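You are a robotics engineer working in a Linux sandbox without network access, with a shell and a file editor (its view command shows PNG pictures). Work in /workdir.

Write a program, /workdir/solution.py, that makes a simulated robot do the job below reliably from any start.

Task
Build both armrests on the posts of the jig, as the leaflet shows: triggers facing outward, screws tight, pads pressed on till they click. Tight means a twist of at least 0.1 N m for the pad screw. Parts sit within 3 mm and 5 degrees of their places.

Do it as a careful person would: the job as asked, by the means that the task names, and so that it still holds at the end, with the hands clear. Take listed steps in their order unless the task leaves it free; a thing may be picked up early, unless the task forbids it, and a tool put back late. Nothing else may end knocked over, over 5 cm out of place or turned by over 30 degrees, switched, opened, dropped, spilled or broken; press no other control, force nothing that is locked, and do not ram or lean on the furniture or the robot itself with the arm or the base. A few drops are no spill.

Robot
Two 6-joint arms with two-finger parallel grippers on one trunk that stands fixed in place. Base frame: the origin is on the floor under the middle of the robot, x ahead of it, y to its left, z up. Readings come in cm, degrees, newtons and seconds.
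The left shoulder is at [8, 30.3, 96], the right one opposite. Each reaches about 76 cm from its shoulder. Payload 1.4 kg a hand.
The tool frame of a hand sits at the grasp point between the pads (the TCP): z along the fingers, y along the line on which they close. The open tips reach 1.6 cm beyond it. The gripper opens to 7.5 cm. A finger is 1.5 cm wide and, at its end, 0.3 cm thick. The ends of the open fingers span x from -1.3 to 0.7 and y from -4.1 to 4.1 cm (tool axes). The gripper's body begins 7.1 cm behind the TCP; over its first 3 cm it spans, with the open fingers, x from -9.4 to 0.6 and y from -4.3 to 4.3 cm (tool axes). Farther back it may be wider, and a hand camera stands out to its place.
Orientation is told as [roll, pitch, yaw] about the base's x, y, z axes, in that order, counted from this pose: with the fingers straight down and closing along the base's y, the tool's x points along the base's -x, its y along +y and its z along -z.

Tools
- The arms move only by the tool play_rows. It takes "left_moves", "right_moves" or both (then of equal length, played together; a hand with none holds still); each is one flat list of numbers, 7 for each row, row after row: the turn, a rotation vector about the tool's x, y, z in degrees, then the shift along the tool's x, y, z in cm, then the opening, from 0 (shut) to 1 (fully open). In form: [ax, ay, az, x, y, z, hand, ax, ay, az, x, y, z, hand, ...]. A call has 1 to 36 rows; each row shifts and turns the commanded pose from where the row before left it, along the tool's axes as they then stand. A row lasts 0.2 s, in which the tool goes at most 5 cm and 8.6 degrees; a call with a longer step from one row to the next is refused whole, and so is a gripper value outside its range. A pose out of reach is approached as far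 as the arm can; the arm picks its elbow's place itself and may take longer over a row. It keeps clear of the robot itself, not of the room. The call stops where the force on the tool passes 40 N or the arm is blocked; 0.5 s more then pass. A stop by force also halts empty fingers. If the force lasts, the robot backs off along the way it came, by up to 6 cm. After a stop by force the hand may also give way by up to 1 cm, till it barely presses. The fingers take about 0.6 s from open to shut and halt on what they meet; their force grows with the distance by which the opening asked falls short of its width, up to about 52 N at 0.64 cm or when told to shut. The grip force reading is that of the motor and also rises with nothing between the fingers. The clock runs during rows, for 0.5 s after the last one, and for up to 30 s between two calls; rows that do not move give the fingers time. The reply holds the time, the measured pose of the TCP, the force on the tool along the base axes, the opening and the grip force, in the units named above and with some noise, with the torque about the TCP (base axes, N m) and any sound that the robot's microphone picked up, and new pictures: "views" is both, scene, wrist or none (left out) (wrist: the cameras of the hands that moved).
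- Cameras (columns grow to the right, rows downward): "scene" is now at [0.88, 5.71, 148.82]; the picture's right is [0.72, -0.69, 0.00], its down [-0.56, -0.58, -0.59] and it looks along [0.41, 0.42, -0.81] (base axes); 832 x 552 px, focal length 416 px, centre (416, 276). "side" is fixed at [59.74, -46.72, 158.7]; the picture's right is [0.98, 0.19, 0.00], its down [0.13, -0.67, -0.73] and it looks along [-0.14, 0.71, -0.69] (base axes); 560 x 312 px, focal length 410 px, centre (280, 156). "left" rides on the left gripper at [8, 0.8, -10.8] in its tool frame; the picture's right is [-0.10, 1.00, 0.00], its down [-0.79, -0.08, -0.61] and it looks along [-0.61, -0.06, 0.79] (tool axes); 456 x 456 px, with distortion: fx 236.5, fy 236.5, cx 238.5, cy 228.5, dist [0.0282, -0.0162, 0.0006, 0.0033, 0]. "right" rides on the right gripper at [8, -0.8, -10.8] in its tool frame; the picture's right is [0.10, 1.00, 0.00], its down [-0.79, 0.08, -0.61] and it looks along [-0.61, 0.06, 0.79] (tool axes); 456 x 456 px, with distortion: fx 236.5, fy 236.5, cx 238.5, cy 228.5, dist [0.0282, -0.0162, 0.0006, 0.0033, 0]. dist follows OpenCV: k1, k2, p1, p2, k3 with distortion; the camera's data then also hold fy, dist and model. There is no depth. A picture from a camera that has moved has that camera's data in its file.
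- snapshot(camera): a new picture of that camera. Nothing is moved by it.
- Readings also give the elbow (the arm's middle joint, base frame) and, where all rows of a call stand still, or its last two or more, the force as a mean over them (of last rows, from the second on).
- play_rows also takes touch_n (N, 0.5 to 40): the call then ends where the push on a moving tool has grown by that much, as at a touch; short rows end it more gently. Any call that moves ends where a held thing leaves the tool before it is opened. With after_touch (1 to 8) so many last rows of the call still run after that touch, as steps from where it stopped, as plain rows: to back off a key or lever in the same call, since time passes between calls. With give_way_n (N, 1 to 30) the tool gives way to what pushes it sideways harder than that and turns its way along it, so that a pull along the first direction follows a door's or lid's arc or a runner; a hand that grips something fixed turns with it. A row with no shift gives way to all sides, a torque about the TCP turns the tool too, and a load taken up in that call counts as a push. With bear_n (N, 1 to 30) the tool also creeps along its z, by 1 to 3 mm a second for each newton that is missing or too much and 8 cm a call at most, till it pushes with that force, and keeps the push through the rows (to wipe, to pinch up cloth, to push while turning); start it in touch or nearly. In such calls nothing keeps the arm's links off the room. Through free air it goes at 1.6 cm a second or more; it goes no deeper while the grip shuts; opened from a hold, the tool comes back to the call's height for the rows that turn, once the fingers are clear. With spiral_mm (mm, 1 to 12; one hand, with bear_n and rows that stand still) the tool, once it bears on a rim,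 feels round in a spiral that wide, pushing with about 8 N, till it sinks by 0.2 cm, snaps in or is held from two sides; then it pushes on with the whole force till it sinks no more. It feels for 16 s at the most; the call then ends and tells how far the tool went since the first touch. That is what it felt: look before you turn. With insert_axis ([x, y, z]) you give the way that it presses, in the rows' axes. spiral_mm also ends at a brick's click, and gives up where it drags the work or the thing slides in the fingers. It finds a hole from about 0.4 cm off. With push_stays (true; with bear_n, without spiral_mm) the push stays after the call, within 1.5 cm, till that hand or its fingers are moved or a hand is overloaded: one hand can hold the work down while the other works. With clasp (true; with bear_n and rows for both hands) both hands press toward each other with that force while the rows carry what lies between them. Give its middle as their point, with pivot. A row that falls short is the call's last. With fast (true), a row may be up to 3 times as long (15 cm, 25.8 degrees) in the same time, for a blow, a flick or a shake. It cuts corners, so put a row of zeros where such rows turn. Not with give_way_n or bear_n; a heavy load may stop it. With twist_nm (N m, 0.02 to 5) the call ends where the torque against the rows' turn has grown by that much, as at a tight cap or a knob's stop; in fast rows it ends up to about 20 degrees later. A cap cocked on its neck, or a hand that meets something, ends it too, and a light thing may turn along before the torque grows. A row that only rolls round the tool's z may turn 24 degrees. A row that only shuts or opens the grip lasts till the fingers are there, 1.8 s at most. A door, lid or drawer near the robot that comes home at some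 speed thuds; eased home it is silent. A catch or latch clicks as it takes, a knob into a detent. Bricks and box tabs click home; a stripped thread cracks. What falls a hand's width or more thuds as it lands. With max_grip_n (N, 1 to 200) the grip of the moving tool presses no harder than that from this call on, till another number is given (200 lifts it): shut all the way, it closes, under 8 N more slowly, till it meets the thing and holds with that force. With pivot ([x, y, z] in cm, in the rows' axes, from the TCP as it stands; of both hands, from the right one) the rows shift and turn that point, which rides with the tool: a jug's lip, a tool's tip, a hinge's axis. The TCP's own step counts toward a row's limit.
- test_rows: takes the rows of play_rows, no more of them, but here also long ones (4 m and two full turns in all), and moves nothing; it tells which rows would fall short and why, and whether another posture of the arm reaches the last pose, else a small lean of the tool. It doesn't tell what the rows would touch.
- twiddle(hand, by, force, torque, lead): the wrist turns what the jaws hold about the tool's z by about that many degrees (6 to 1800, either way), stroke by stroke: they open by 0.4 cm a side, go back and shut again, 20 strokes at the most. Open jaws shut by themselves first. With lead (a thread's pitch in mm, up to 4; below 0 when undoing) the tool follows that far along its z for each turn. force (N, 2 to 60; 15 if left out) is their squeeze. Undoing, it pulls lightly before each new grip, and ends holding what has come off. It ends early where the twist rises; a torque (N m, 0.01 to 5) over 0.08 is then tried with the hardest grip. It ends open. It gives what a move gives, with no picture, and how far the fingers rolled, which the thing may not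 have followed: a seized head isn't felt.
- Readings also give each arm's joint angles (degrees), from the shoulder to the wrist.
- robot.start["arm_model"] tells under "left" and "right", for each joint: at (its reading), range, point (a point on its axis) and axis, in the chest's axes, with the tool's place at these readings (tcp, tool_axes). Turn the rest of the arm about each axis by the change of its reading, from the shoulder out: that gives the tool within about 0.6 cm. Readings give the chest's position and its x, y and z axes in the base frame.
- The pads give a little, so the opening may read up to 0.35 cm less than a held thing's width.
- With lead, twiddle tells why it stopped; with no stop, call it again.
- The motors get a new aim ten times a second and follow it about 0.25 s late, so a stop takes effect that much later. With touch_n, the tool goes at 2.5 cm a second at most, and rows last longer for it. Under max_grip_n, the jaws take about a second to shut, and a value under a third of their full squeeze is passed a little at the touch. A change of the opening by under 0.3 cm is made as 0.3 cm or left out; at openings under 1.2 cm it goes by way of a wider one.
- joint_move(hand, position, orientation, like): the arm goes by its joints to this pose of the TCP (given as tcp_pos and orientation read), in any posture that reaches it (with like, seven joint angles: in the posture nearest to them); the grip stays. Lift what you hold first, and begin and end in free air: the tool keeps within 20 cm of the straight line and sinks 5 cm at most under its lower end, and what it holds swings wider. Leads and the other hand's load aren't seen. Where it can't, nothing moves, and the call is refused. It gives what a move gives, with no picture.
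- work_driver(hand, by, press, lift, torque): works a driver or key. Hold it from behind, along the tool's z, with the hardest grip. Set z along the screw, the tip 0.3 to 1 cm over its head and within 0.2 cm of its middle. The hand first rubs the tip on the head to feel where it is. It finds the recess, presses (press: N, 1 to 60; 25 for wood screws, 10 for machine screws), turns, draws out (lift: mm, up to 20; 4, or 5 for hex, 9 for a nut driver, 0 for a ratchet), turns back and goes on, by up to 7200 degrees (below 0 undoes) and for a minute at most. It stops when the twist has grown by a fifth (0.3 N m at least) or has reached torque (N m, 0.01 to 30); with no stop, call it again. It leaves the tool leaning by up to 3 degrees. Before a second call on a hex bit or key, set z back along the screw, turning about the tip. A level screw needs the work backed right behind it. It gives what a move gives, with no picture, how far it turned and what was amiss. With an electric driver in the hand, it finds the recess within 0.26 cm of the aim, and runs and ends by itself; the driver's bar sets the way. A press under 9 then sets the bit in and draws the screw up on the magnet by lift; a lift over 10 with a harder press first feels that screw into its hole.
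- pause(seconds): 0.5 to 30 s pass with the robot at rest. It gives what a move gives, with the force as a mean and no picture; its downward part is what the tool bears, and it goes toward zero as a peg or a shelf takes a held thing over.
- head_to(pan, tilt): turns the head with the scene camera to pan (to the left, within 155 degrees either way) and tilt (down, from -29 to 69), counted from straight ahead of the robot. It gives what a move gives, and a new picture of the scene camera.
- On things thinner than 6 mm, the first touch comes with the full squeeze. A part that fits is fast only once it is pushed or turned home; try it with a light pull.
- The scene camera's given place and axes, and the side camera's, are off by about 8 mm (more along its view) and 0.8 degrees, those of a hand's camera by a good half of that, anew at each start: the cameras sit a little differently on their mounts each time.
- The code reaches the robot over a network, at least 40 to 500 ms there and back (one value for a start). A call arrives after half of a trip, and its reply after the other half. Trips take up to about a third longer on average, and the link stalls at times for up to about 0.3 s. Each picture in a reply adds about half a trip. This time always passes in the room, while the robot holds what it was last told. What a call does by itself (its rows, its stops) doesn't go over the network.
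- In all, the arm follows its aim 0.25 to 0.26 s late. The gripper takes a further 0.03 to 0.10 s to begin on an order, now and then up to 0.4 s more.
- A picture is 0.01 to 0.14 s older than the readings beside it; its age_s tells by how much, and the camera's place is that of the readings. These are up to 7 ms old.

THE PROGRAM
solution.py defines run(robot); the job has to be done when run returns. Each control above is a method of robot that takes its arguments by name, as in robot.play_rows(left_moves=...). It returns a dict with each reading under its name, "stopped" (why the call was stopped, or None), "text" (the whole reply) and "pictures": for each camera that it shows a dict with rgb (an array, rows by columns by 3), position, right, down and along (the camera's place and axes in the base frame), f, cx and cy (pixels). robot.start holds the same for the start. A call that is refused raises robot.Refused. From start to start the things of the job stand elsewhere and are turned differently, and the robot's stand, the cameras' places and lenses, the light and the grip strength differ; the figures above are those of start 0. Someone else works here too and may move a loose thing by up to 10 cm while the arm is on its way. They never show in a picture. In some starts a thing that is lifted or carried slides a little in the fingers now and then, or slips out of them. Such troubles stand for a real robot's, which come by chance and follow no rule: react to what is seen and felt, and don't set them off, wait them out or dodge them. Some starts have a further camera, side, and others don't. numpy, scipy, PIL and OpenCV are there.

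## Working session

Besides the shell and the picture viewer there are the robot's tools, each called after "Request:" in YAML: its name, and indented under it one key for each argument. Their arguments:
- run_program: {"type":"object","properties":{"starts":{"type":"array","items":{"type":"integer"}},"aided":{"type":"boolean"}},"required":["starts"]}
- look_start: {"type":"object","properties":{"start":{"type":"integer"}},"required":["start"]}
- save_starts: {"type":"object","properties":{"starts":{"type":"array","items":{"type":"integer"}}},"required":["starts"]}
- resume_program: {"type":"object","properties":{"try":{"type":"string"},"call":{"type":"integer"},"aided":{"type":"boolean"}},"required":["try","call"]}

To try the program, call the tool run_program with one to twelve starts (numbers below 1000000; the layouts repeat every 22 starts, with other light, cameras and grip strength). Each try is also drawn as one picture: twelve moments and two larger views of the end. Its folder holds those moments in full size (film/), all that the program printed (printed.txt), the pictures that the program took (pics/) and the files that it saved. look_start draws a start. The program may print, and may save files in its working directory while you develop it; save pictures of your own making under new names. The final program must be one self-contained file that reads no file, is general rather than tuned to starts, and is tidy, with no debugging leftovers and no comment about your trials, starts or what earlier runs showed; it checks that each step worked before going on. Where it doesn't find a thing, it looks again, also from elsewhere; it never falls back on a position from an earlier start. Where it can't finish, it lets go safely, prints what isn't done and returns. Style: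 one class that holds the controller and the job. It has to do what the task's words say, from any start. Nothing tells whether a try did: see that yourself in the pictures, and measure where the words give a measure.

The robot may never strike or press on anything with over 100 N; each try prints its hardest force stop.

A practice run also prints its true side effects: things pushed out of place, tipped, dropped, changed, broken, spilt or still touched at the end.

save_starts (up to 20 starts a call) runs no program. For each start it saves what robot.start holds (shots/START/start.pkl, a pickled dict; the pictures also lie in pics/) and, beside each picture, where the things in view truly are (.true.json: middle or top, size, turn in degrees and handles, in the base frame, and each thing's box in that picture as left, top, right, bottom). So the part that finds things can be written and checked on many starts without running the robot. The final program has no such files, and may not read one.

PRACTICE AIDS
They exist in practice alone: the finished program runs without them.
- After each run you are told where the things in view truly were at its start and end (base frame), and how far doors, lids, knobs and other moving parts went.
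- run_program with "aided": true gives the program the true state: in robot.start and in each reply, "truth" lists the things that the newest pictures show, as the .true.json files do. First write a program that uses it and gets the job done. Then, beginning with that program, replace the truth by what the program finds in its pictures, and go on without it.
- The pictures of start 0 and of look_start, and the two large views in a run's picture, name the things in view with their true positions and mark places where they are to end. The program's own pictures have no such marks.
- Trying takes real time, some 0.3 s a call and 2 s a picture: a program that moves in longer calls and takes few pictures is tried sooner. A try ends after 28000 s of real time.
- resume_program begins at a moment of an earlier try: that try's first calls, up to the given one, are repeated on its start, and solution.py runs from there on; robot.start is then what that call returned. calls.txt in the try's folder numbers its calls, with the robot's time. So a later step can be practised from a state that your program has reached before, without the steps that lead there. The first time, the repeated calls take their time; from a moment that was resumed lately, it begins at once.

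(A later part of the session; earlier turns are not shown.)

```bash
cd /workdir && cat > t_lf.py <<'E'
from light import *
out={}
for r in runs('064','068'):
    L=light(r);T=[t for e in L for t in e[2].get('truth',[])]
    C=[t['centre'] for t in T if t['name']=='arm column' and abs(t['centre'][2]-81.7)<.1 and t['tilt']==0]
    if not C: continue
    C=np.array(C[-60:]);a=C[0];b=C[np.argmax(norm(C-a))]
    if norm(a-b)<13: continue
    mid=(a+b)/2;yaw=45 if abs((a-b)[0])>5 else 0;J=flat(*mid[:2],yaw)
    lf=min((t for t in T if t['name']=='leaflet'),key=lambda t:norm(np.array(t['centre'])-mid),default=None)
    es=next((t for t in T if t['name']=='edge strip'),None)
    P=np.array([apply(inv(J),t['centre']) for t in L[0][2]['truth'] if KIND.get(t['name']) not in(None,'driver')])
    out[int(r.split('start')[1])%22]=(fmt(mid[:2]),yaw,lf and (fmt(apply(inv(J),lf['centre'])),lf['size'],round(lf['yaw']+90-yaw),lf['tilt']),es and fmt(apply(inv(J),es['centre'])[:2]),fmt(P.min(0)[:2]),fmt(P.max(0)[:2]))
for k in sorted(out): print(k,*out[k])
E
python3 t_lf.py
```

```text
0 [48 37] 45 ('[28 17 13]', [42.0, 19.3, 26.5], -1, 0) [-1.48 -46] [-24 -38] [11 44]
1 [56 -3.05] 0 ('[28 17 13]', [42.0, 19.3, 26.5], -9, 0) [-1.50 -46] [-23 -39] [8.70 44]
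2 [56 -3.00] 0 ('[27 18 13]', [42.0, 19.3, 26.5], -8, 0) [-1.50 -46] [-24 -36] [9.50 42]
3 [56 27] 0 ('[25 14 13]', [42.0, 19.3, 26.5], 1, 0) [-1.50 -46] [-26 -37] [9.70 35]
4 [61 2.00] 0 ('[21 18 13]', [42.0, 19.3, 26.5], 4, 0) [-1.50 -46] [-25 -38] [2.00 44]
5 [56 -3.05] 0 ('[28 16 13]', [42.0, 19.3, 26.5], -2, 0) [-1.50 -46] [-22 -40] [9.70 43]
6 [56 6.95] 0 ('[23 25 13]', [42.0, 19.3, 26.5], 7, 0) [-1.50 -46] [-23 -39] [9.60 42]
7 [56 -8.00] 0 ('[25 18 13]', [42.0, 19.3, 26.5], 7, 0) [-1.50 -46] [-27 -37] [1.50 44]
8 [56 -3.05] 0 ('[27 14 13]', [42.0, 19.3, 26.5], -11, 0) [-1.50 -46] [-27 -39] [5.90 33]
9 [61 -8.05] 0 ('[29 16 13]', [42.0, 19.3, 26.5], -6, 0) [-1.50 -46] [-24 -34] [10 45]
10 [56 -3.00] 0 ('[28 17 13]', [42.0, 19.3, 26.5], -5, 0) [-1.50 -46] [-31 -36] [13 42]
12 [61 -13] 0 ('[24 19 13]', [42.0, 19.3, 26.5], -10, 0) [-1.50 -46] [-30 -38] [11 46]
13 [56 7.00] 0 ('[25 11 13]', [42.0, 19.3, 26.5], 13, 0) [-1.50 -46] [-23 -36] [7.50 42]
14 [56 1.95] 0 ('[27 16 13]', [42.0, 19.3, 26.5], 8, 0) [-1.50 -46] [-24 -39] [11 48]
15 [56 -3.00] 0 ('[27 15 13]', [42.0, 19.3, 26.5], 5, 0) [-1.50 -46] [-27 -37] [4.20 42]
16 [56 7.00] 0 ('[28 19 13]', [42.0, 19.3, 26.5], -5, 0) [-1.50 -46] [-27 -37] [10 32]
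18 [48 37] 45 ('[27 26 13]', [42.0, 19.3, 26.5], 4, 0) [-1.41 -46] [-22 -38] [12 43]
21 [56 17] 0 ('[24 21 13]', [42.0, 19.3, 26.5], 1, 0) [-1.50 -46] [-27 -38] [9.80 43]
```

```bash
cd /workdir && cat > t_pb.py <<'E'
from light import *
import re
for r in runs('068'):
    lo=[];N=0
    for n,l in notes(r):
        if l.startswith('measured'):
            v=np.array(re.findall(r'\[([^\]]*)\]',l)[-1].split(),float);N+=1
            if len(v)>2 and v[1:].min()<.45: lo.append('%d:%d/%d=%.2f'%(n,v[1:].argmin()+1,len(v),v[1:].min()))
    print(r[-2:],N,len(lo),*lo[:12])
E
python3 t_pb.py; grep -n "^def overall" -A4 src/b3_vision.py;  grep -v "  settle\|CHECKP\|truth\|measured" runs/068_start48/notes.txt | awk '$1>=706 && $1<=740' | cut -c1-200; grep "  settle" runs/068_start48/notes.txt | awk '$1>=706 && $1<=719'
```

```text
44 72 38 535:5/7=0.00 542:5/7=0.00 547:5/7=0.00 620:7/8=0.00 627:7/8=0.00 631:7/8=0.00 656:7/8=0.00 662:7/8=0.00 665:7/8=0.00 694:6/8=0.00 699:6/8=0.00 702:6/8=0.00
46 15 0
48 76 44 457:5/7=0.00 464:5/7=0.00 471:5/7=0.00 584:7/8=0.00 591:7/8=0.00 595:7/8=0.00 615:6/8=0.00 621:6/8=0.00 627:6/8=0.00 672:6/8=0.00 677:6/8=0.00 680:6/8=0.00
50 74 37 229:4/6=0.00 233:4/6=0.00 238:4/6=0.00 462:6/8=0.00 466:6/8=0.00 470:6/8=0.00 474:6/8=0.00 478:6/8=0.00 497:7/8=0.00 504:3/8=0.00 509:3/8=0.00 515:3/8=0.00
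51 61 5 524:4/7=0.00 530:4/7=0.00 535:4/7=0.00 541:4/7=0.00 560:5/8=0.38
54 72 37 546:4/8=0.00 551:4/8=0.00 554:4/8=0.00 575:4/8=0.00 580:4/8=0.00 583:4/8=0.00 586:4/8=0.00 605:5/8=0.00 609:5/8=0.00 615:5/8=0.00 639:4/8=0.00 646:4/8=0.00
56 76 43 370:5/7=0.00 374:5/7=0.00 380:5/7=0.00 388:5/7=0.00 391:5/7=0.00 480:6/8=0.00 485:6/8=0.00 488:6/8=0.00 540:7/8=0.00 547:7/8=0.00 550:7/8=0.00 554:7/8=0.00
58 71 31 329:5/6=0.26 332:5/6=0.19 416:4/7=0.00 420:4/7=0.00 425:4/7=0.00 432:4/7=0.00 573:6/8=0.00 578:6/8=0.00 582:6/8=0.00 585:6/8=0.00 588:6/8=0.00 613:6/8=0.00
59 75 25 489:4/7=0.00 493:4/7=0.00 498:4/7=0.00 504:4/7=0.00 511:4/7=0.00 646:5/8=0.00 651:5/8=0.00 656:5/8=0.00 660:5/8=0.00 665:5/8=0.00 670:5/8=0.00 673:5/8=0.00
60 152 108 385:6/7=0.00 390:6/7=0.00 394:6/7=0.00 401:6/7=0.00 431:7/8=0.00 437:7/8=0.00 443:7/8=0.00 446:7/8=0.00 449:7/8=0.00 452:7/8=0.00 469:7/8=0.00 474:7/8=0.00
62 40 16 281:1/6=0.00 285:1/6=0.00 399:5/7=0.00 403:5/7=0.00 406:5/7=0.00 411:5/7=0.00 585:5/8=0.00 608:4/8=0.00 613:4/8=0.00 617:4/8=0.00 620:4/8=0.00 651:5/8=0.00
266:def overall(results):
267-    """Of the outline points of several sightings together, the share that lies on edges."""
268-    return results[:, 0] @ results[:, 1] / max(results[:, 0].sum(), 1)
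269-
270-
706   drawn 6 [0.19 -0.00 6.28 0.04 -0.22 0.05] [0.6, 0.0, -5.7]
707   drawn 7 [0.58 0.10 8.20 0.44 -1.39 -0.09] [-4.0, -1.0, -3.7]
708   drawn 8 [0.82 0.11 9.24 0.43 -1.70 -0.16] [-0.9, 0.2, -4.3]
718 TROUBLE the right hand is held up
728 hover [0.10 0.15 6.77] [-0.01 -0.59 0.25]
729   probe 1.00 0.63 0 [-0.01 -0.06] 0.70
730   probe 1.00 0.75 0.20 [0.01 -0.05] 0.70
731   probe 1.00 0.74 0.40 [-0.08 -0.01] 0.70
732   probe 1.00 0.96 0.60 [-0.03 -0.02] 0.70
732 probed [0.03 0.10 5.81] [0.00 0.00]
733   slid [0.04 0.14 5.17] [-2.1, -1.2, -2.6]
734   slid [0.04 0.19 4.55] [-0.3, -1.0, -2.3]
735   slid [0.06 0.19 4.05] [0.5, 0.4, -1.8]
736   slid [0.09 0.26 3.19] [-0.2, -0.7, -3.2]
737   slid [0.09 0.25 2.27] [4.0, 1.1, -2.9]
738   slid [0.09 0.23 1.72] [-0.4, -1.0, -3.0]
739   slid [0.08 0.29 1.04] [2.0, 0.6, -2.0]
740   slid [0.12 0.30 0.70] [0.3, -0.7, -1.8]
713   settle [0.01 0.44 0.39 0.45 -0.45 0.17] [35 47 61 0.90 96 2.21]
714   settle [0.02 0.12 0.17 0.10 -0.12 -0.70] [35 47 61 0.47 95 2.02]
716   settle [-0.04 -0.14 0.29 -0.39 0.12 -0.97] [35 47 62 -0.70 94 2.19]
718   settle [0.87 0.67 1.43 1.74 -2.38 -0.93] [35 47 61 2.88 95 1.90]
```

```bash
cd /workdir && cat > t_bl.py <<'E'
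from light import *
for r in runs('068'):
    L=light(r);E=[]
    for i,(c,k,d,s) in enumerate(L):
        if c=='play_rows':
            a='left' if 'left_moves' in k else 'right'
            nom=Record(side=1 if a=='left' else -1,base=shift(6,30 if a=='left' else -30,96))
            if s[a]['held']=='driver' and not d['stopped']:
                e=to_step(inv(forward(nom,s[a]['read']))@forward(nom,s[a]['aim']));E.append((norm(e[:3]),norm(e[3:])))
    if E: E=np.array(E);print(r[-2:],a,np.percentile(E[:,0],[10,50,90,100]),np.percentile(E[:,1],[10,50,90,100]))
L=light('068_start48')
for i in range(713,719):
    c,k,d,s=L[i];print(i,len(k['right_moves'])//7,d['stopped'],s['right']['aim']-s['right']['read'],d['right_tcp_pos'],d['right_wrist_force'])
print(L[717][2]['text'][:330])
E
python3 t_bl.py
```

```text
44 left [1.51 3.67 6.06 6.71] [ 3.03  6.62 11.64 12.65]
48 right [2.88 4.94 8.06 8.57] [ 3.63  7.87 13.49 14.32]
50 left [2.15 4.81 6.82 7.27] [ 3.6   7.83 10.83 11.91]
54 right [1.83 4.27 6.92 7.64] [ 3.33  7.18 12.21 13.21]
56 right [1.82 4.34 6.91 7.77] [ 3.28  7.2  11.95 13.41]
58 right [1.69 4.38 7.05 7.87] [ 3.12  7.22 12.03 12.63]
60 right [ 3.85  4.92  9.31 11.21] [ 6.    7.7  15.54 18.9 ]
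713 9 None [ 0.28 -2.03 -2.07 -4.95  0.2   0.13] [62.76, 8.07, 102.26] [0.4, 0.1, -4.0]
714 8 None [ 0.13 -1.93 -1.72 -5.37 -0.03  0.11] [62.66, 8.34, 102.48] [1.6, 0.6, -3.8]
715 8 stopped in row 8 (right hand): the arm was blocked; the commanded pose is now the measured one [0. 0. 0. 0. 0. 0.] [62.54, 8.43, 101.79] [0.6, 0.9, -1.2]
716 2 None [ 0.07 -1.92 -2.43 -4.22  0.23 -0.03] [62.62, 8.52, 102.36] [-3.1, -3.1, -5.6]
717 8 stopped in row 8 (right hand): the arm was blocked; the commanded pose is now the measured one [0. 0. 0. 0. 0. 0.] [62.45, 8.37, 101.88] [-0.7, -0.8, -0.6]
718 2 stopped in row 2 (right hand): the arm was blocked; the commanded pose is now the measured one [0. 0. 0. 0. 0. 0.] [62.21, 8.18, 101.16] [0.7, 0.4, -1.0]
time_s: 2173.7
left_tcp_pos: [60.95, 19.2, 95.79]
left_orientation: [-43.0, 9.2, 42.9]
left_wrist_force: [-0.5, -0.2, -0.1]
left_moment: [0.01, 0.04, -0.01]
left_opening: 7.5
left_grasp_force: 0.0
left_joint angles: [-2.0, 54.4, 0.0, 44.0, 55.2, 53.7, 53.4]
left_elbow: [29.4, 30.8, 111.39]
right_tcp_pos: [62.45, 8.37, 101.88]
ri
```

```bash
cd /workdir && cat > t_bl.py <<'E'
from light import *
import re
X=[]
for r in runs('064','068'):
    L=light(r);cmd={};rd={}
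    for i,(c,k,d,s) in enumerate(L):
        if c=='play_rows':
            a='left' if 'left_moves' in k else 'right'
            nom=Record(side=1 if a=='left' else -1,base=shift(6,30 if a=='left' else -30,96))
            j=max(j for j in range(max(i-6,0),i) if L[j][3]) if i>1 else None
            if s[a]['held']=='driver' and j:
                P=forward(nom,L[j][3][a]['aim'] if not (L[j][2].get('stopped')) else L[j][3][a]['read']);rows=np.reshape(k[a+'_moves'],(-1,7));R0_=forward(nom,L[j][3][a]['read']);R1=forward(nom,s[a]['read'])
                n=int(re.search(r'row (\d+)',d['stopped']).group(1)) if d['stopped'] else len(rows)
                for row in rows[:n]: P=P@from_step(np.r_[row[3:6],row[:3]])
                e=to_step(inv(R0_)@P);mv=to_step(inv(R0_)@R1);dt=d['time_s']-max(L[q][2].get('time_s',0) for q in range(i-4,i))
                X.append((bool(d['stopped']),r[-2:],i,n,len(rows),norm(e[:3]),norm(e[3:]),norm(mv[:3]),norm(rows[n-1,3:6]),norm(rows[n-1,:3]),dt))
for x in [x for x in X if x[0] and x[1]!='60'][:40]: print(*map(fmt,x[1:]))
ok=np.array([x[3:] for x in X if not x[0] and x[7]<1]);print(len(ok),np.percentile(ok[:,2:],[50,90,99],axis=0))
E
python3 t_bl.py
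```

```text
24 629 1 1 7.52 12.99 0.30 0.78 1.35 1.60
24 672 1 1 7.54 13.11 0.30 0.78 1.35 1.50
24 823 1 1 8.10 14.29 0.32 0.77 1.34 1.50
24 886 1 1 8.30 14.85 0.39 0.75 1.33 1.60
24 887 2 2 7.94 14.21 0.06 3.92 7.11 1.80
24 999 1 1 9.27 16.15 0.39 0.76 1.33 1.70
24 1000 2 2 8.89 15.57 0.03 4.38 7.78 1.90
24 1003 1 1 7.81 13.65 0.32 0.00 0.00 1.60
24 1006 1 1 7.07 12.35 0.29 0.00 0.00 1.60
24 1043 1 1 8.66 15.29 0.37 0.74 1.29 1.60
24 1048 1 1 7.96 13.88 0.35 0.00 0.00 1.60
24 1087 1 1 7.77 13.67 0.33 0.74 1.29 1.60
24 1202 1 1 9.13 16.18 0.42 0.78 1.37 1.60
24 1203 2 2 8.77 15.59 0.03 4.33 7.80 1.80
24 1212 1 1 7.65 13.43 0.31 0.00 0.00 1.60
24 1297 1 1 8.96 15.59 0.35 0.79 1.37 1.60
24 1300 1 1 8.18 14.20 0.38 0.00 0.00 1.50
24 1372 1 1 8.70 15.30 0.34 0.77 1.34 1.60
24 1373 2 2 8.27 14.57 0.03 4.09 7.29 1.80
24 1503 1 1 8.99 16.07 0.36 0.73 1.30 1.60
24 1504 2 2 8.62 15.37 0.02 4.25 7.69 1.80
30 556 1 1 7.44 11.79 0.21 0.43 0.00 1.30
31 623 1 1 8.06 13.06 0.30 0.52 0.00 1.60
35 531 1 1 9.13 13.82 0.26 0.72 0.00 1.50
35 532 2 2 8.43 13.25 0.05 4.18 6.63 1.60
35 561 1 1 8.43 13.54 0.35 0.31 0.00 1.40
35 586 1 1 8.23 13.31 0.20 0.45 0.01 1.40
48 715 8 8 5.97 9.21 0.71 0.00 0.00 2.70
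48 717 8 8 6.02 7.95 0.53 0.00 0.00 2.80
48 718 2 2 6.83 10.13 0.78 3.44 5.07 1.50
48 761 8 8 6.27 7.84 0.69 0.00 0.00 2.70
48 786 2 2 9.13 13.59 0.16 3.46 5.21 1.50
50 555 2 2 9.27 14.45 0.10 3.41 5.29 1.50
50 556 2 2 8.28 13.13 0.05 4.11 6.57 1.40
50 595 2 2 8.62 13.92 0.05 3.22 5.16 1.50
50 596 2 2 7.74 12.85 0.11 3.84 6.43 1.50
50 636 2 2 8.31 13.65 0.16 3.06 5.07 1.40
50 637 2 2 7.41 12.69 0.01 3.68 6.35 1.50
50 671 2 2 7.78 13.47 0.14 2.87 4.98 1.50
1670 [[ 4.35  7.48  0.24  0.    0.    2.3 ]
 [ 7.55 12.74  0.78  3.07  5.19  3.6 ]
 [ 9.66 16.16  0.97  4.45  7.53  4.5 ]]
```

```bash
cd /workdir && python3 - <<'E'
from ed import *
# settle: held up only when the miss stays large
sub('c_motion.py',"if distances[-1] > max(1.1, 0.75 * distances[-3]):","if min(distances[-3:]) > 1.1 and distances[-1] > 0.75 * distances[-3]:")
# release
sub('f_job.py','''        arm.held = None
        self.jaws(arm, arm.width + 0.9)
        self.line(arm, shift(*way)''','''        room, arm.held = 0.5 if arm.held.kind == 'screw' else 0.9, None
        self.jaws(arm, arm.width + room)
        self.line(arm, shift(*way)''')
# low carry
between('c_motion.py',"    def route(self, arm, goal","        def ladder(q):",'''    def passage(self, arm, goal, margin):
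        """A test of whether a straight move of the joints is free on a way to goal; near the way's ends it asks for less room."""
        start, opening, headroom = self.joints(arm), max(arm.opening, arm.width), self.headroom()
        ends = self.clearance(arm, np.array([start, goal]), opening)

        def free(a, b):
            q = np.linspace(a, b, int(2 + abs(b - a) @ SWEEP / 1.5))
            tools = forward(arm, np.vstack([q, start, goal]))
            heights, ways = altitude(tools), tools[:-2, None, :3, 3] - tools[-2:, :3, 3]
            floor = (heights[-2:] - 2.5 / margin + 0.3 * margin * norm(ways[..., :2])).min(1)
            need = (ends - 0.25 / margin + 0.1 * margin * norm(ways)).min(1)
            return (heights[:-2] >= np.minimum(floor, headroom)).all() and (self.clearance(arm, q, opening) >= np.minimum(need, margin)).all()

        return free

    def route(self, arm, goal, attempts=150, margin=2.5):
        """Joint angles of a free way to goal, if need be from two trees that grow toward each other; None if none is found."""
        start, headroom, free = self.joints(arm), self.headroom(), self.passage(arm, goal, margin)

''')
between('c_motion.py',"    def travel(self, arm, goal","        before = way[-2]",'''    def lowered(self, arm, way):
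        """Bend a way so that it keeps the held part low over the middle of the table, where a slip does little harm."""
        def hazard(*corners):
            q = np.concatenate([np.linspace(a, b, 8) for a, b in zip(corners, corners[1:])])
            x, _, z = np.moveaxis(apply(inv(self.jig.pose) @ forward(arm, q), FINGERTIPS), -1, 0)
            return ((z + 3 * np.maximum(abs(x + 12) - 18, 0))[1:] * (abs(np.diff(q, axis=0)) @ SWEEP)).sum(0)

        free, way = self.passage(arm, way[-1], 2.5), [self.joints(arm)] + way
        for _ in range(40):
            k = self.random.integers(len(way) - 1)
            part = way[k:k + self.random.integers(2, 4)]
            tools = forward(arm, part[0] + (part[-1] - part[0]) * self.random.uniform(0.1, 1, (60, 1)))
            moves = self.random.normal([0, 0, -2], [6, 6, 4], (60, 3))
            moves[:, 2] = np.maximum(moves[:, 2], self.headroom() + 0.7 - altitude(tools))
            corners = inverse(arm, shift(*moves.T) @ tools)
            corners = corners[joint_room(corners) > 2]
            gains = hazard(*part) - hazard(*np.broadcast_arrays(part[0], corners, part[-1])) - 10 * (4 - len(part))
            if (gains > 0).any():
                corner = corners[np.argmax(gains * self.random.random(len(gains)))]
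                if free(part[0], corner) and free(corner, part[-1]):
                    way[k + 1:k + len(part) - 1] = [corner]
        return way[1:]

    def travel(self, arm, goal, **options):
        """Go through free air to joint angles or to a tool pose; slowly where the way is narrow or a part is carried."""
        arm.base = arm.usual_base
        goal = inverse(arm, goal) if goal.ndim == 2 else goal
        if joint_room(goal) < -3:
            raise Trouble('a pose is out of reach')
        if not self.other(arm).held and self.apart(arm, goal, self.joints(self.other(arm))) < 3.5 - 2 * (not arm.held):
            self.park(self.other(arm))
        wide = self.route(arm, goal)
        way = wide or self.route(arm, goal, 150, 1.5) or self.route(arm, goal, 300, 0.6)
        if way is None:
            raise Trouble('no free way for the %s arm' % arm.name)
        if arm.held:
            way = self.lowered(arm, way)
        if arm.held or not wide:
            self.note('SLOW' if wide else 'NARROW', arm.name, *[apply(forward(arm, q), FINGERTIPS) for q in way])
            corners = [self.joints(arm)] + way
            way = [q for a, b in zip(corners, way) for q in np.linspace(a, b, int(2 + norm(b - a) / (5 if wide else 3)))[1:]]
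''')
sub('a_geo.py',"PARKED = np.array","SWEEP = np.array([0.8, 0.8, 0.6, 0.3, 0.25, 0.15])\nPARKED = np.array")
# surroundings
between('b1_shapes.py',"# In the frame of the jig: where parts","STEPS = [",'''# In the frame of the jig: where parts may lie; the wall, the next bench, and the strip and the slats of the next job.
WORKING_AREA = np.array([[-48, -50], [22, 56]])
SURROUNDINGS = [(27, 40, -100, 100, 0, 60), (-60, 40, 58, 100, 0, 24), (-14, 11, -47.4, -44.6, 0, 0.9), (-14.5, 14.5, -100, -49, 0, 2.9)]
''')
between('b1_shapes.py',"# Where a fingertip catches","DRIVER_STOWED",'''# Long parts turn when they are pushed: half their width and length, the radius of their corners, and heights at which to push.
FOOTPRINTS = {'pad': (2.8, 10, 2.2, (1.0, 2.0)), 'plate': (2, 7, 0.3, (0.4,))}
''')
sub('d_look.py',"""        self.find_driver()
        self.calibrate()""","""        self.find_leaflet(self.find_driver())
        self.calibrate()""")
sub('d_look.py',"""    def find_driver(self):
""",'''    def find_leaflet(self, view):
        """Keep the arms off the leaflet, which leans back from the line where its white meets the mat."""
        white = (abs(view.colour - [0.17, 0.14, 0.45]) < [0.08, 0.09, 0.4]).all(-1)
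        spots = apply(inv(self.jig.pose), np.vstack(patches(view, white, 600, TABLE) + [np.zeros((0, 3))]))
        spots, lines = spots[(abs(spots[:, :2] - [25, 18]) < [19, 30]).all(1)], [(50, 0, 13)]
        for yaw in range(-18, 19) if len(spots) else ():
            ahead = (spots - [0, 18, 0]) @ rot(Z, yaw)[:3, 0]
            foot = np.percentile(ahead, 0.5)
            lines.append(((ahead < foot + 1).sum(), yaw, foot))
        _, yaw, foot = max(lines)
        self.note('leaflet', max(lines))
        self.things.append(zone(self.jig.pose @ shift(y=18) @ rot(Z, yaw) @ shift(foot - 0.7) @ rot(Y, 18), (0, 20, -30, 31, -5, 30)))

    def find_driver(self):
        """Find the driver in its holder; returns the view that showed it."""
''')
sub('d_look.py',"""                        self.things += [self.driver, self.holder]
                        return
""","""                        self.things += [self.driver, self.holder]
                        return view
""")
# candidates outside the zones; small sightings inside large parts
sub('d_look.py',"""        eye, found = world(view.camera)[:3, 3], []
        for rests""","""        eye, found = world(view.camera)[:3, 3], []
        fixtures = self.obstacles([thing for thing in self.things if thing.kind != 'block'])
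        for rests""")
sub('d_look.py',"""                place = apply(inv(self.jig.pose), pose[:3, 3])[:2]
                on_trunk = pose[0, 3] < 17.5 and abs(pose[1, 3]) < 45
""","""                place = apply(inv(self.jig.pose), pose[:3, 3])[:2]
                barred = pose[0, 3] < 17.5 and abs(pose[1, 3]) < 45 or box_gap(np.r_[pose[:2, 3], TABLE + 0.2, 0][None], *fixtures) < -0.5
""")
sub('d_look.py',"and not on_trunk and","and not barred and")
sub('d_look.py',"""        view.hand.sigma = HAND_DOUBT
        self.note('stock'""","""        for plate, small in itertools.product(self.loose('plate'), self.loose('screw') + self.loose('spring')):
            if plate.sure and (abs(apply(inv(plate.pose), top_of(small))[:2]) < FOOTPRINTS['plate'][:2]).all():
                self.forget(small)
        view.shown, view.hand.sigma = [thing for thing in view.shown if thing in self.things], HAND_DOUBT
        self.note('stock'""")
# looks
sub('d_look.py',"""                    merits = np.minimum(unit(rays)[:, 2], 0.93) + 0.1 * np.sign(place[1]) * arm.side - 0.0007 * norm(q - self.joints(arm))
""","""                    merits = np.minimum(unit(rays)[:, 2], 0.93) + 0.1 * np.sign(place[1]) * arm.side - 0.0007 * norm(q - self.joints(arm))
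                    for spot in disc(*place, 1.2)[::4]:
                        covered = hidden(place + rays, spot, [(thing, 0) for thing in self.things if not thing.loose])
                        merits -= 0.12 * covered * (not covered.all())
                    for spot, ray in self.vain_looks:
                        merits -= 0.3 * (norm(spot - place) < 4) * np.maximum(1 - 2 * norm(unit(rays) - ray), 0)
""")
sub('d_look.py',"""            if seen:
                break
        if thing not in seen:""","""            if seen:
                break
            self.vain_looks += [(place, unit(world(view.camera)[:3, 3] - place))] if view else []
        if thing not in seen:""")
sub('c_motion.py',"self.things, self.sounds, self.posts, self.doubtful = [], [], [], []","self.things, self.sounds, self.posts, self.doubtful, self.vain_looks = [], [], [], [], []")
sub('g_main.py',"""            if not self.locate('screw', self.lacking('screw') - riders):
                self.doubtful = self.loose('plate')""","""            if not self.locate('screw', self.lacking('screw') - riders):
                self.survey()
                if not self.locate('screw', self.lacking('screw') - riders, sweep=False):
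                    self.doubtful = self.loose('plate')""")
between('g_main.py',"        if sum(thing.sure for thing in self.loose('screw')) >= self","    def gather",'''        short = sum(thing.sure for thing in self.loose('screw')) < self.lacking('screw')
        strength, place = clutter(view, plate, [thing for thing in self.things if thing is not plate])
        self.note('clutter', strength, place, short, pictures=[(view, [plate])])
        likely = strength > 0.14 or plate in self.doubtful if short else strength > 0.22 and plate.tries < 3
        return np.copysign(1, place) if likely and plate.tries < 5 else 0

''')
sub('../devb.py',"vars(s).setdefault('mislaid',set())","vars(s).setdefault('mislaid',set());vars(s).setdefault('vain_looks',[])")
E
grep -n "^def disc" -A4 src/*.py | cut -d- -f3-; grep -n "^def hidden" -A22 src/b3_vision.py | cut -d- -f2- | cut -c1-170; grep -n "^def box_gap" -A12 src/a_geo.py | cut -d- -f2- | cut -c1-170; grep -n "'block'" src/b2_models.py; grep -h clutter runs/06[48]*/notes.txt | awk '{print $3}' | sort | tr '\n' ' '
```

```text
src/b2_models.py:14:def disc(x, y, z, radius):
    a = np.linspace(0, 2 * np.pi, 24, endpoint=False)
    return np.c_[x + radius * np.cos(a), y + radius * np.sin(a), np.full(24, z)]


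77:def hidden(points, eye, blockers):
    """Which points a solid piece hides from the eye; blockers are pairs of a body and a margin."""
    blocked = np.zeros(len(points), bool)
    for item, margin in blockers:
        frame = inv(world(item))
        start = apply(frame, points)
        ray = apply(frame, eye) - start
        length = norm(ray)
        ray /= length[:, None]
        for part in MODELS[item.kind]:
            if part.planes is not None:
                along = np.clip(((part.centre - start) * ray).sum(1), 0, length)
                near = np.nonzero(~blocked & (norm(start + ray * along[:, None] - part.centre) < part.radius + 0.3))[0]
                if len(near):
                    rate = ray[near] @ part.planes[:, :3].T + 1e-9
                    meet = (margin - part.planes[:, 3] - start[near] @ part.planes[:, :3].T) / rate
                    enter = np.where(rate < 0, meet, 0).max(1)
                    leave = np.where(rate > 0, meet, np.inf).min(1)
                    blocked[near] = (leave > np.maximum(enter, 0.1)) & (enter < length[near])
    return blocked


def outline_points(view, item, others):
200:def box_gap(spheres, frames, halves):
    """Least gap between spheres (..., n, 4) and boxes, given by inverse poses and half sizes."""
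    gap = np.full(spheres.shape[:-2], 99.0)
    low, high = spheres.reshape(-1, 4).min(0), spheres.reshape(-1, 4).max(0)
    for frame, half in zip(frames, halves):
        centre = -frame[:3, 3] @ frame[:3, :3]
        reach = half @ abs(frame[:3, :3]) + high[3] + 4
        if (centre + reach > low[:3]).all() and (centre - reach < high[:3]).all():
            d = abs(spheres[..., :3] @ frame[:3, :3].T + frame[:3, 3]) - half
            gap = np.minimum(gap, (norm(np.maximum(d, 0)) + np.minimum(d.max(-1), 0) - spheres[..., 3]).min(-1))
    return gap


79:    'block': [],
0.02 0.03 0.03 0.03 0.03 0.03 0.03 0.03 0.04 0.04 0.04 0.04 0.05 0.05 0.05 0.05 0.05 0.05 0.05 0.06 0.06 0.06 0.06 0.06 0.06 0.06 0.06 0.06 0.06 0.07 0.07 0.07 0.07 0.08 0.08 0.08 0.08 0.08 0.09 0.09 0.09 0.09 0.09 0.09 0.10 0.10 0.10 0.12 0.14 0.14 0.15 0.16 0.19 0.19 0.20 0.21 0.22 0.22 0.23 0.24 0.24 0.28 0.29 0.30 
```

```bash
cd /workdir && wc -l src/*.py && cat dev.json && cat solution.py && grep -n "HOOKS\|FOOTPRINTS" -r src/
```

```text
   219 src/a_geo.py
   196 src/b1_shapes.py
    89 src/b2_models.py
   274 src/b3_vision.py
   162 src/b4_detect.py
   388 src/c_motion.py
   359 src/d_look.py
   165 src/e_plan.py
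   520 src/f_job.py
   168 src/g_main.py
  2540 total
{"real":4500,"troubles":7}
import sys;sys.path.insert(0,'/workdir')
from full import run
src/e_plan.py:114:            if thing.kind in HOOKS:
src/e_plan.py:115:                side, places, height, force = HOOKS[thing.kind]
src/e_plan.py:124:                turns = np.angle(trails / trails[0], deg=True) if thing.kind in HOOKS else np.zeros(len(ways))
src/d_look.py:294:            if plate.sure and (abs(apply(inv(plate.pose), top_of(small))[:2]) < FOOTPRINTS['plate'][:2]).all():
src/b1_shapes.py:28:FOOTPRINTS = {'pad': (2.8, 10, 2.2, (1.0, 2.0)), 'plate': (2, 7, 0.3, (0.4,))}
```

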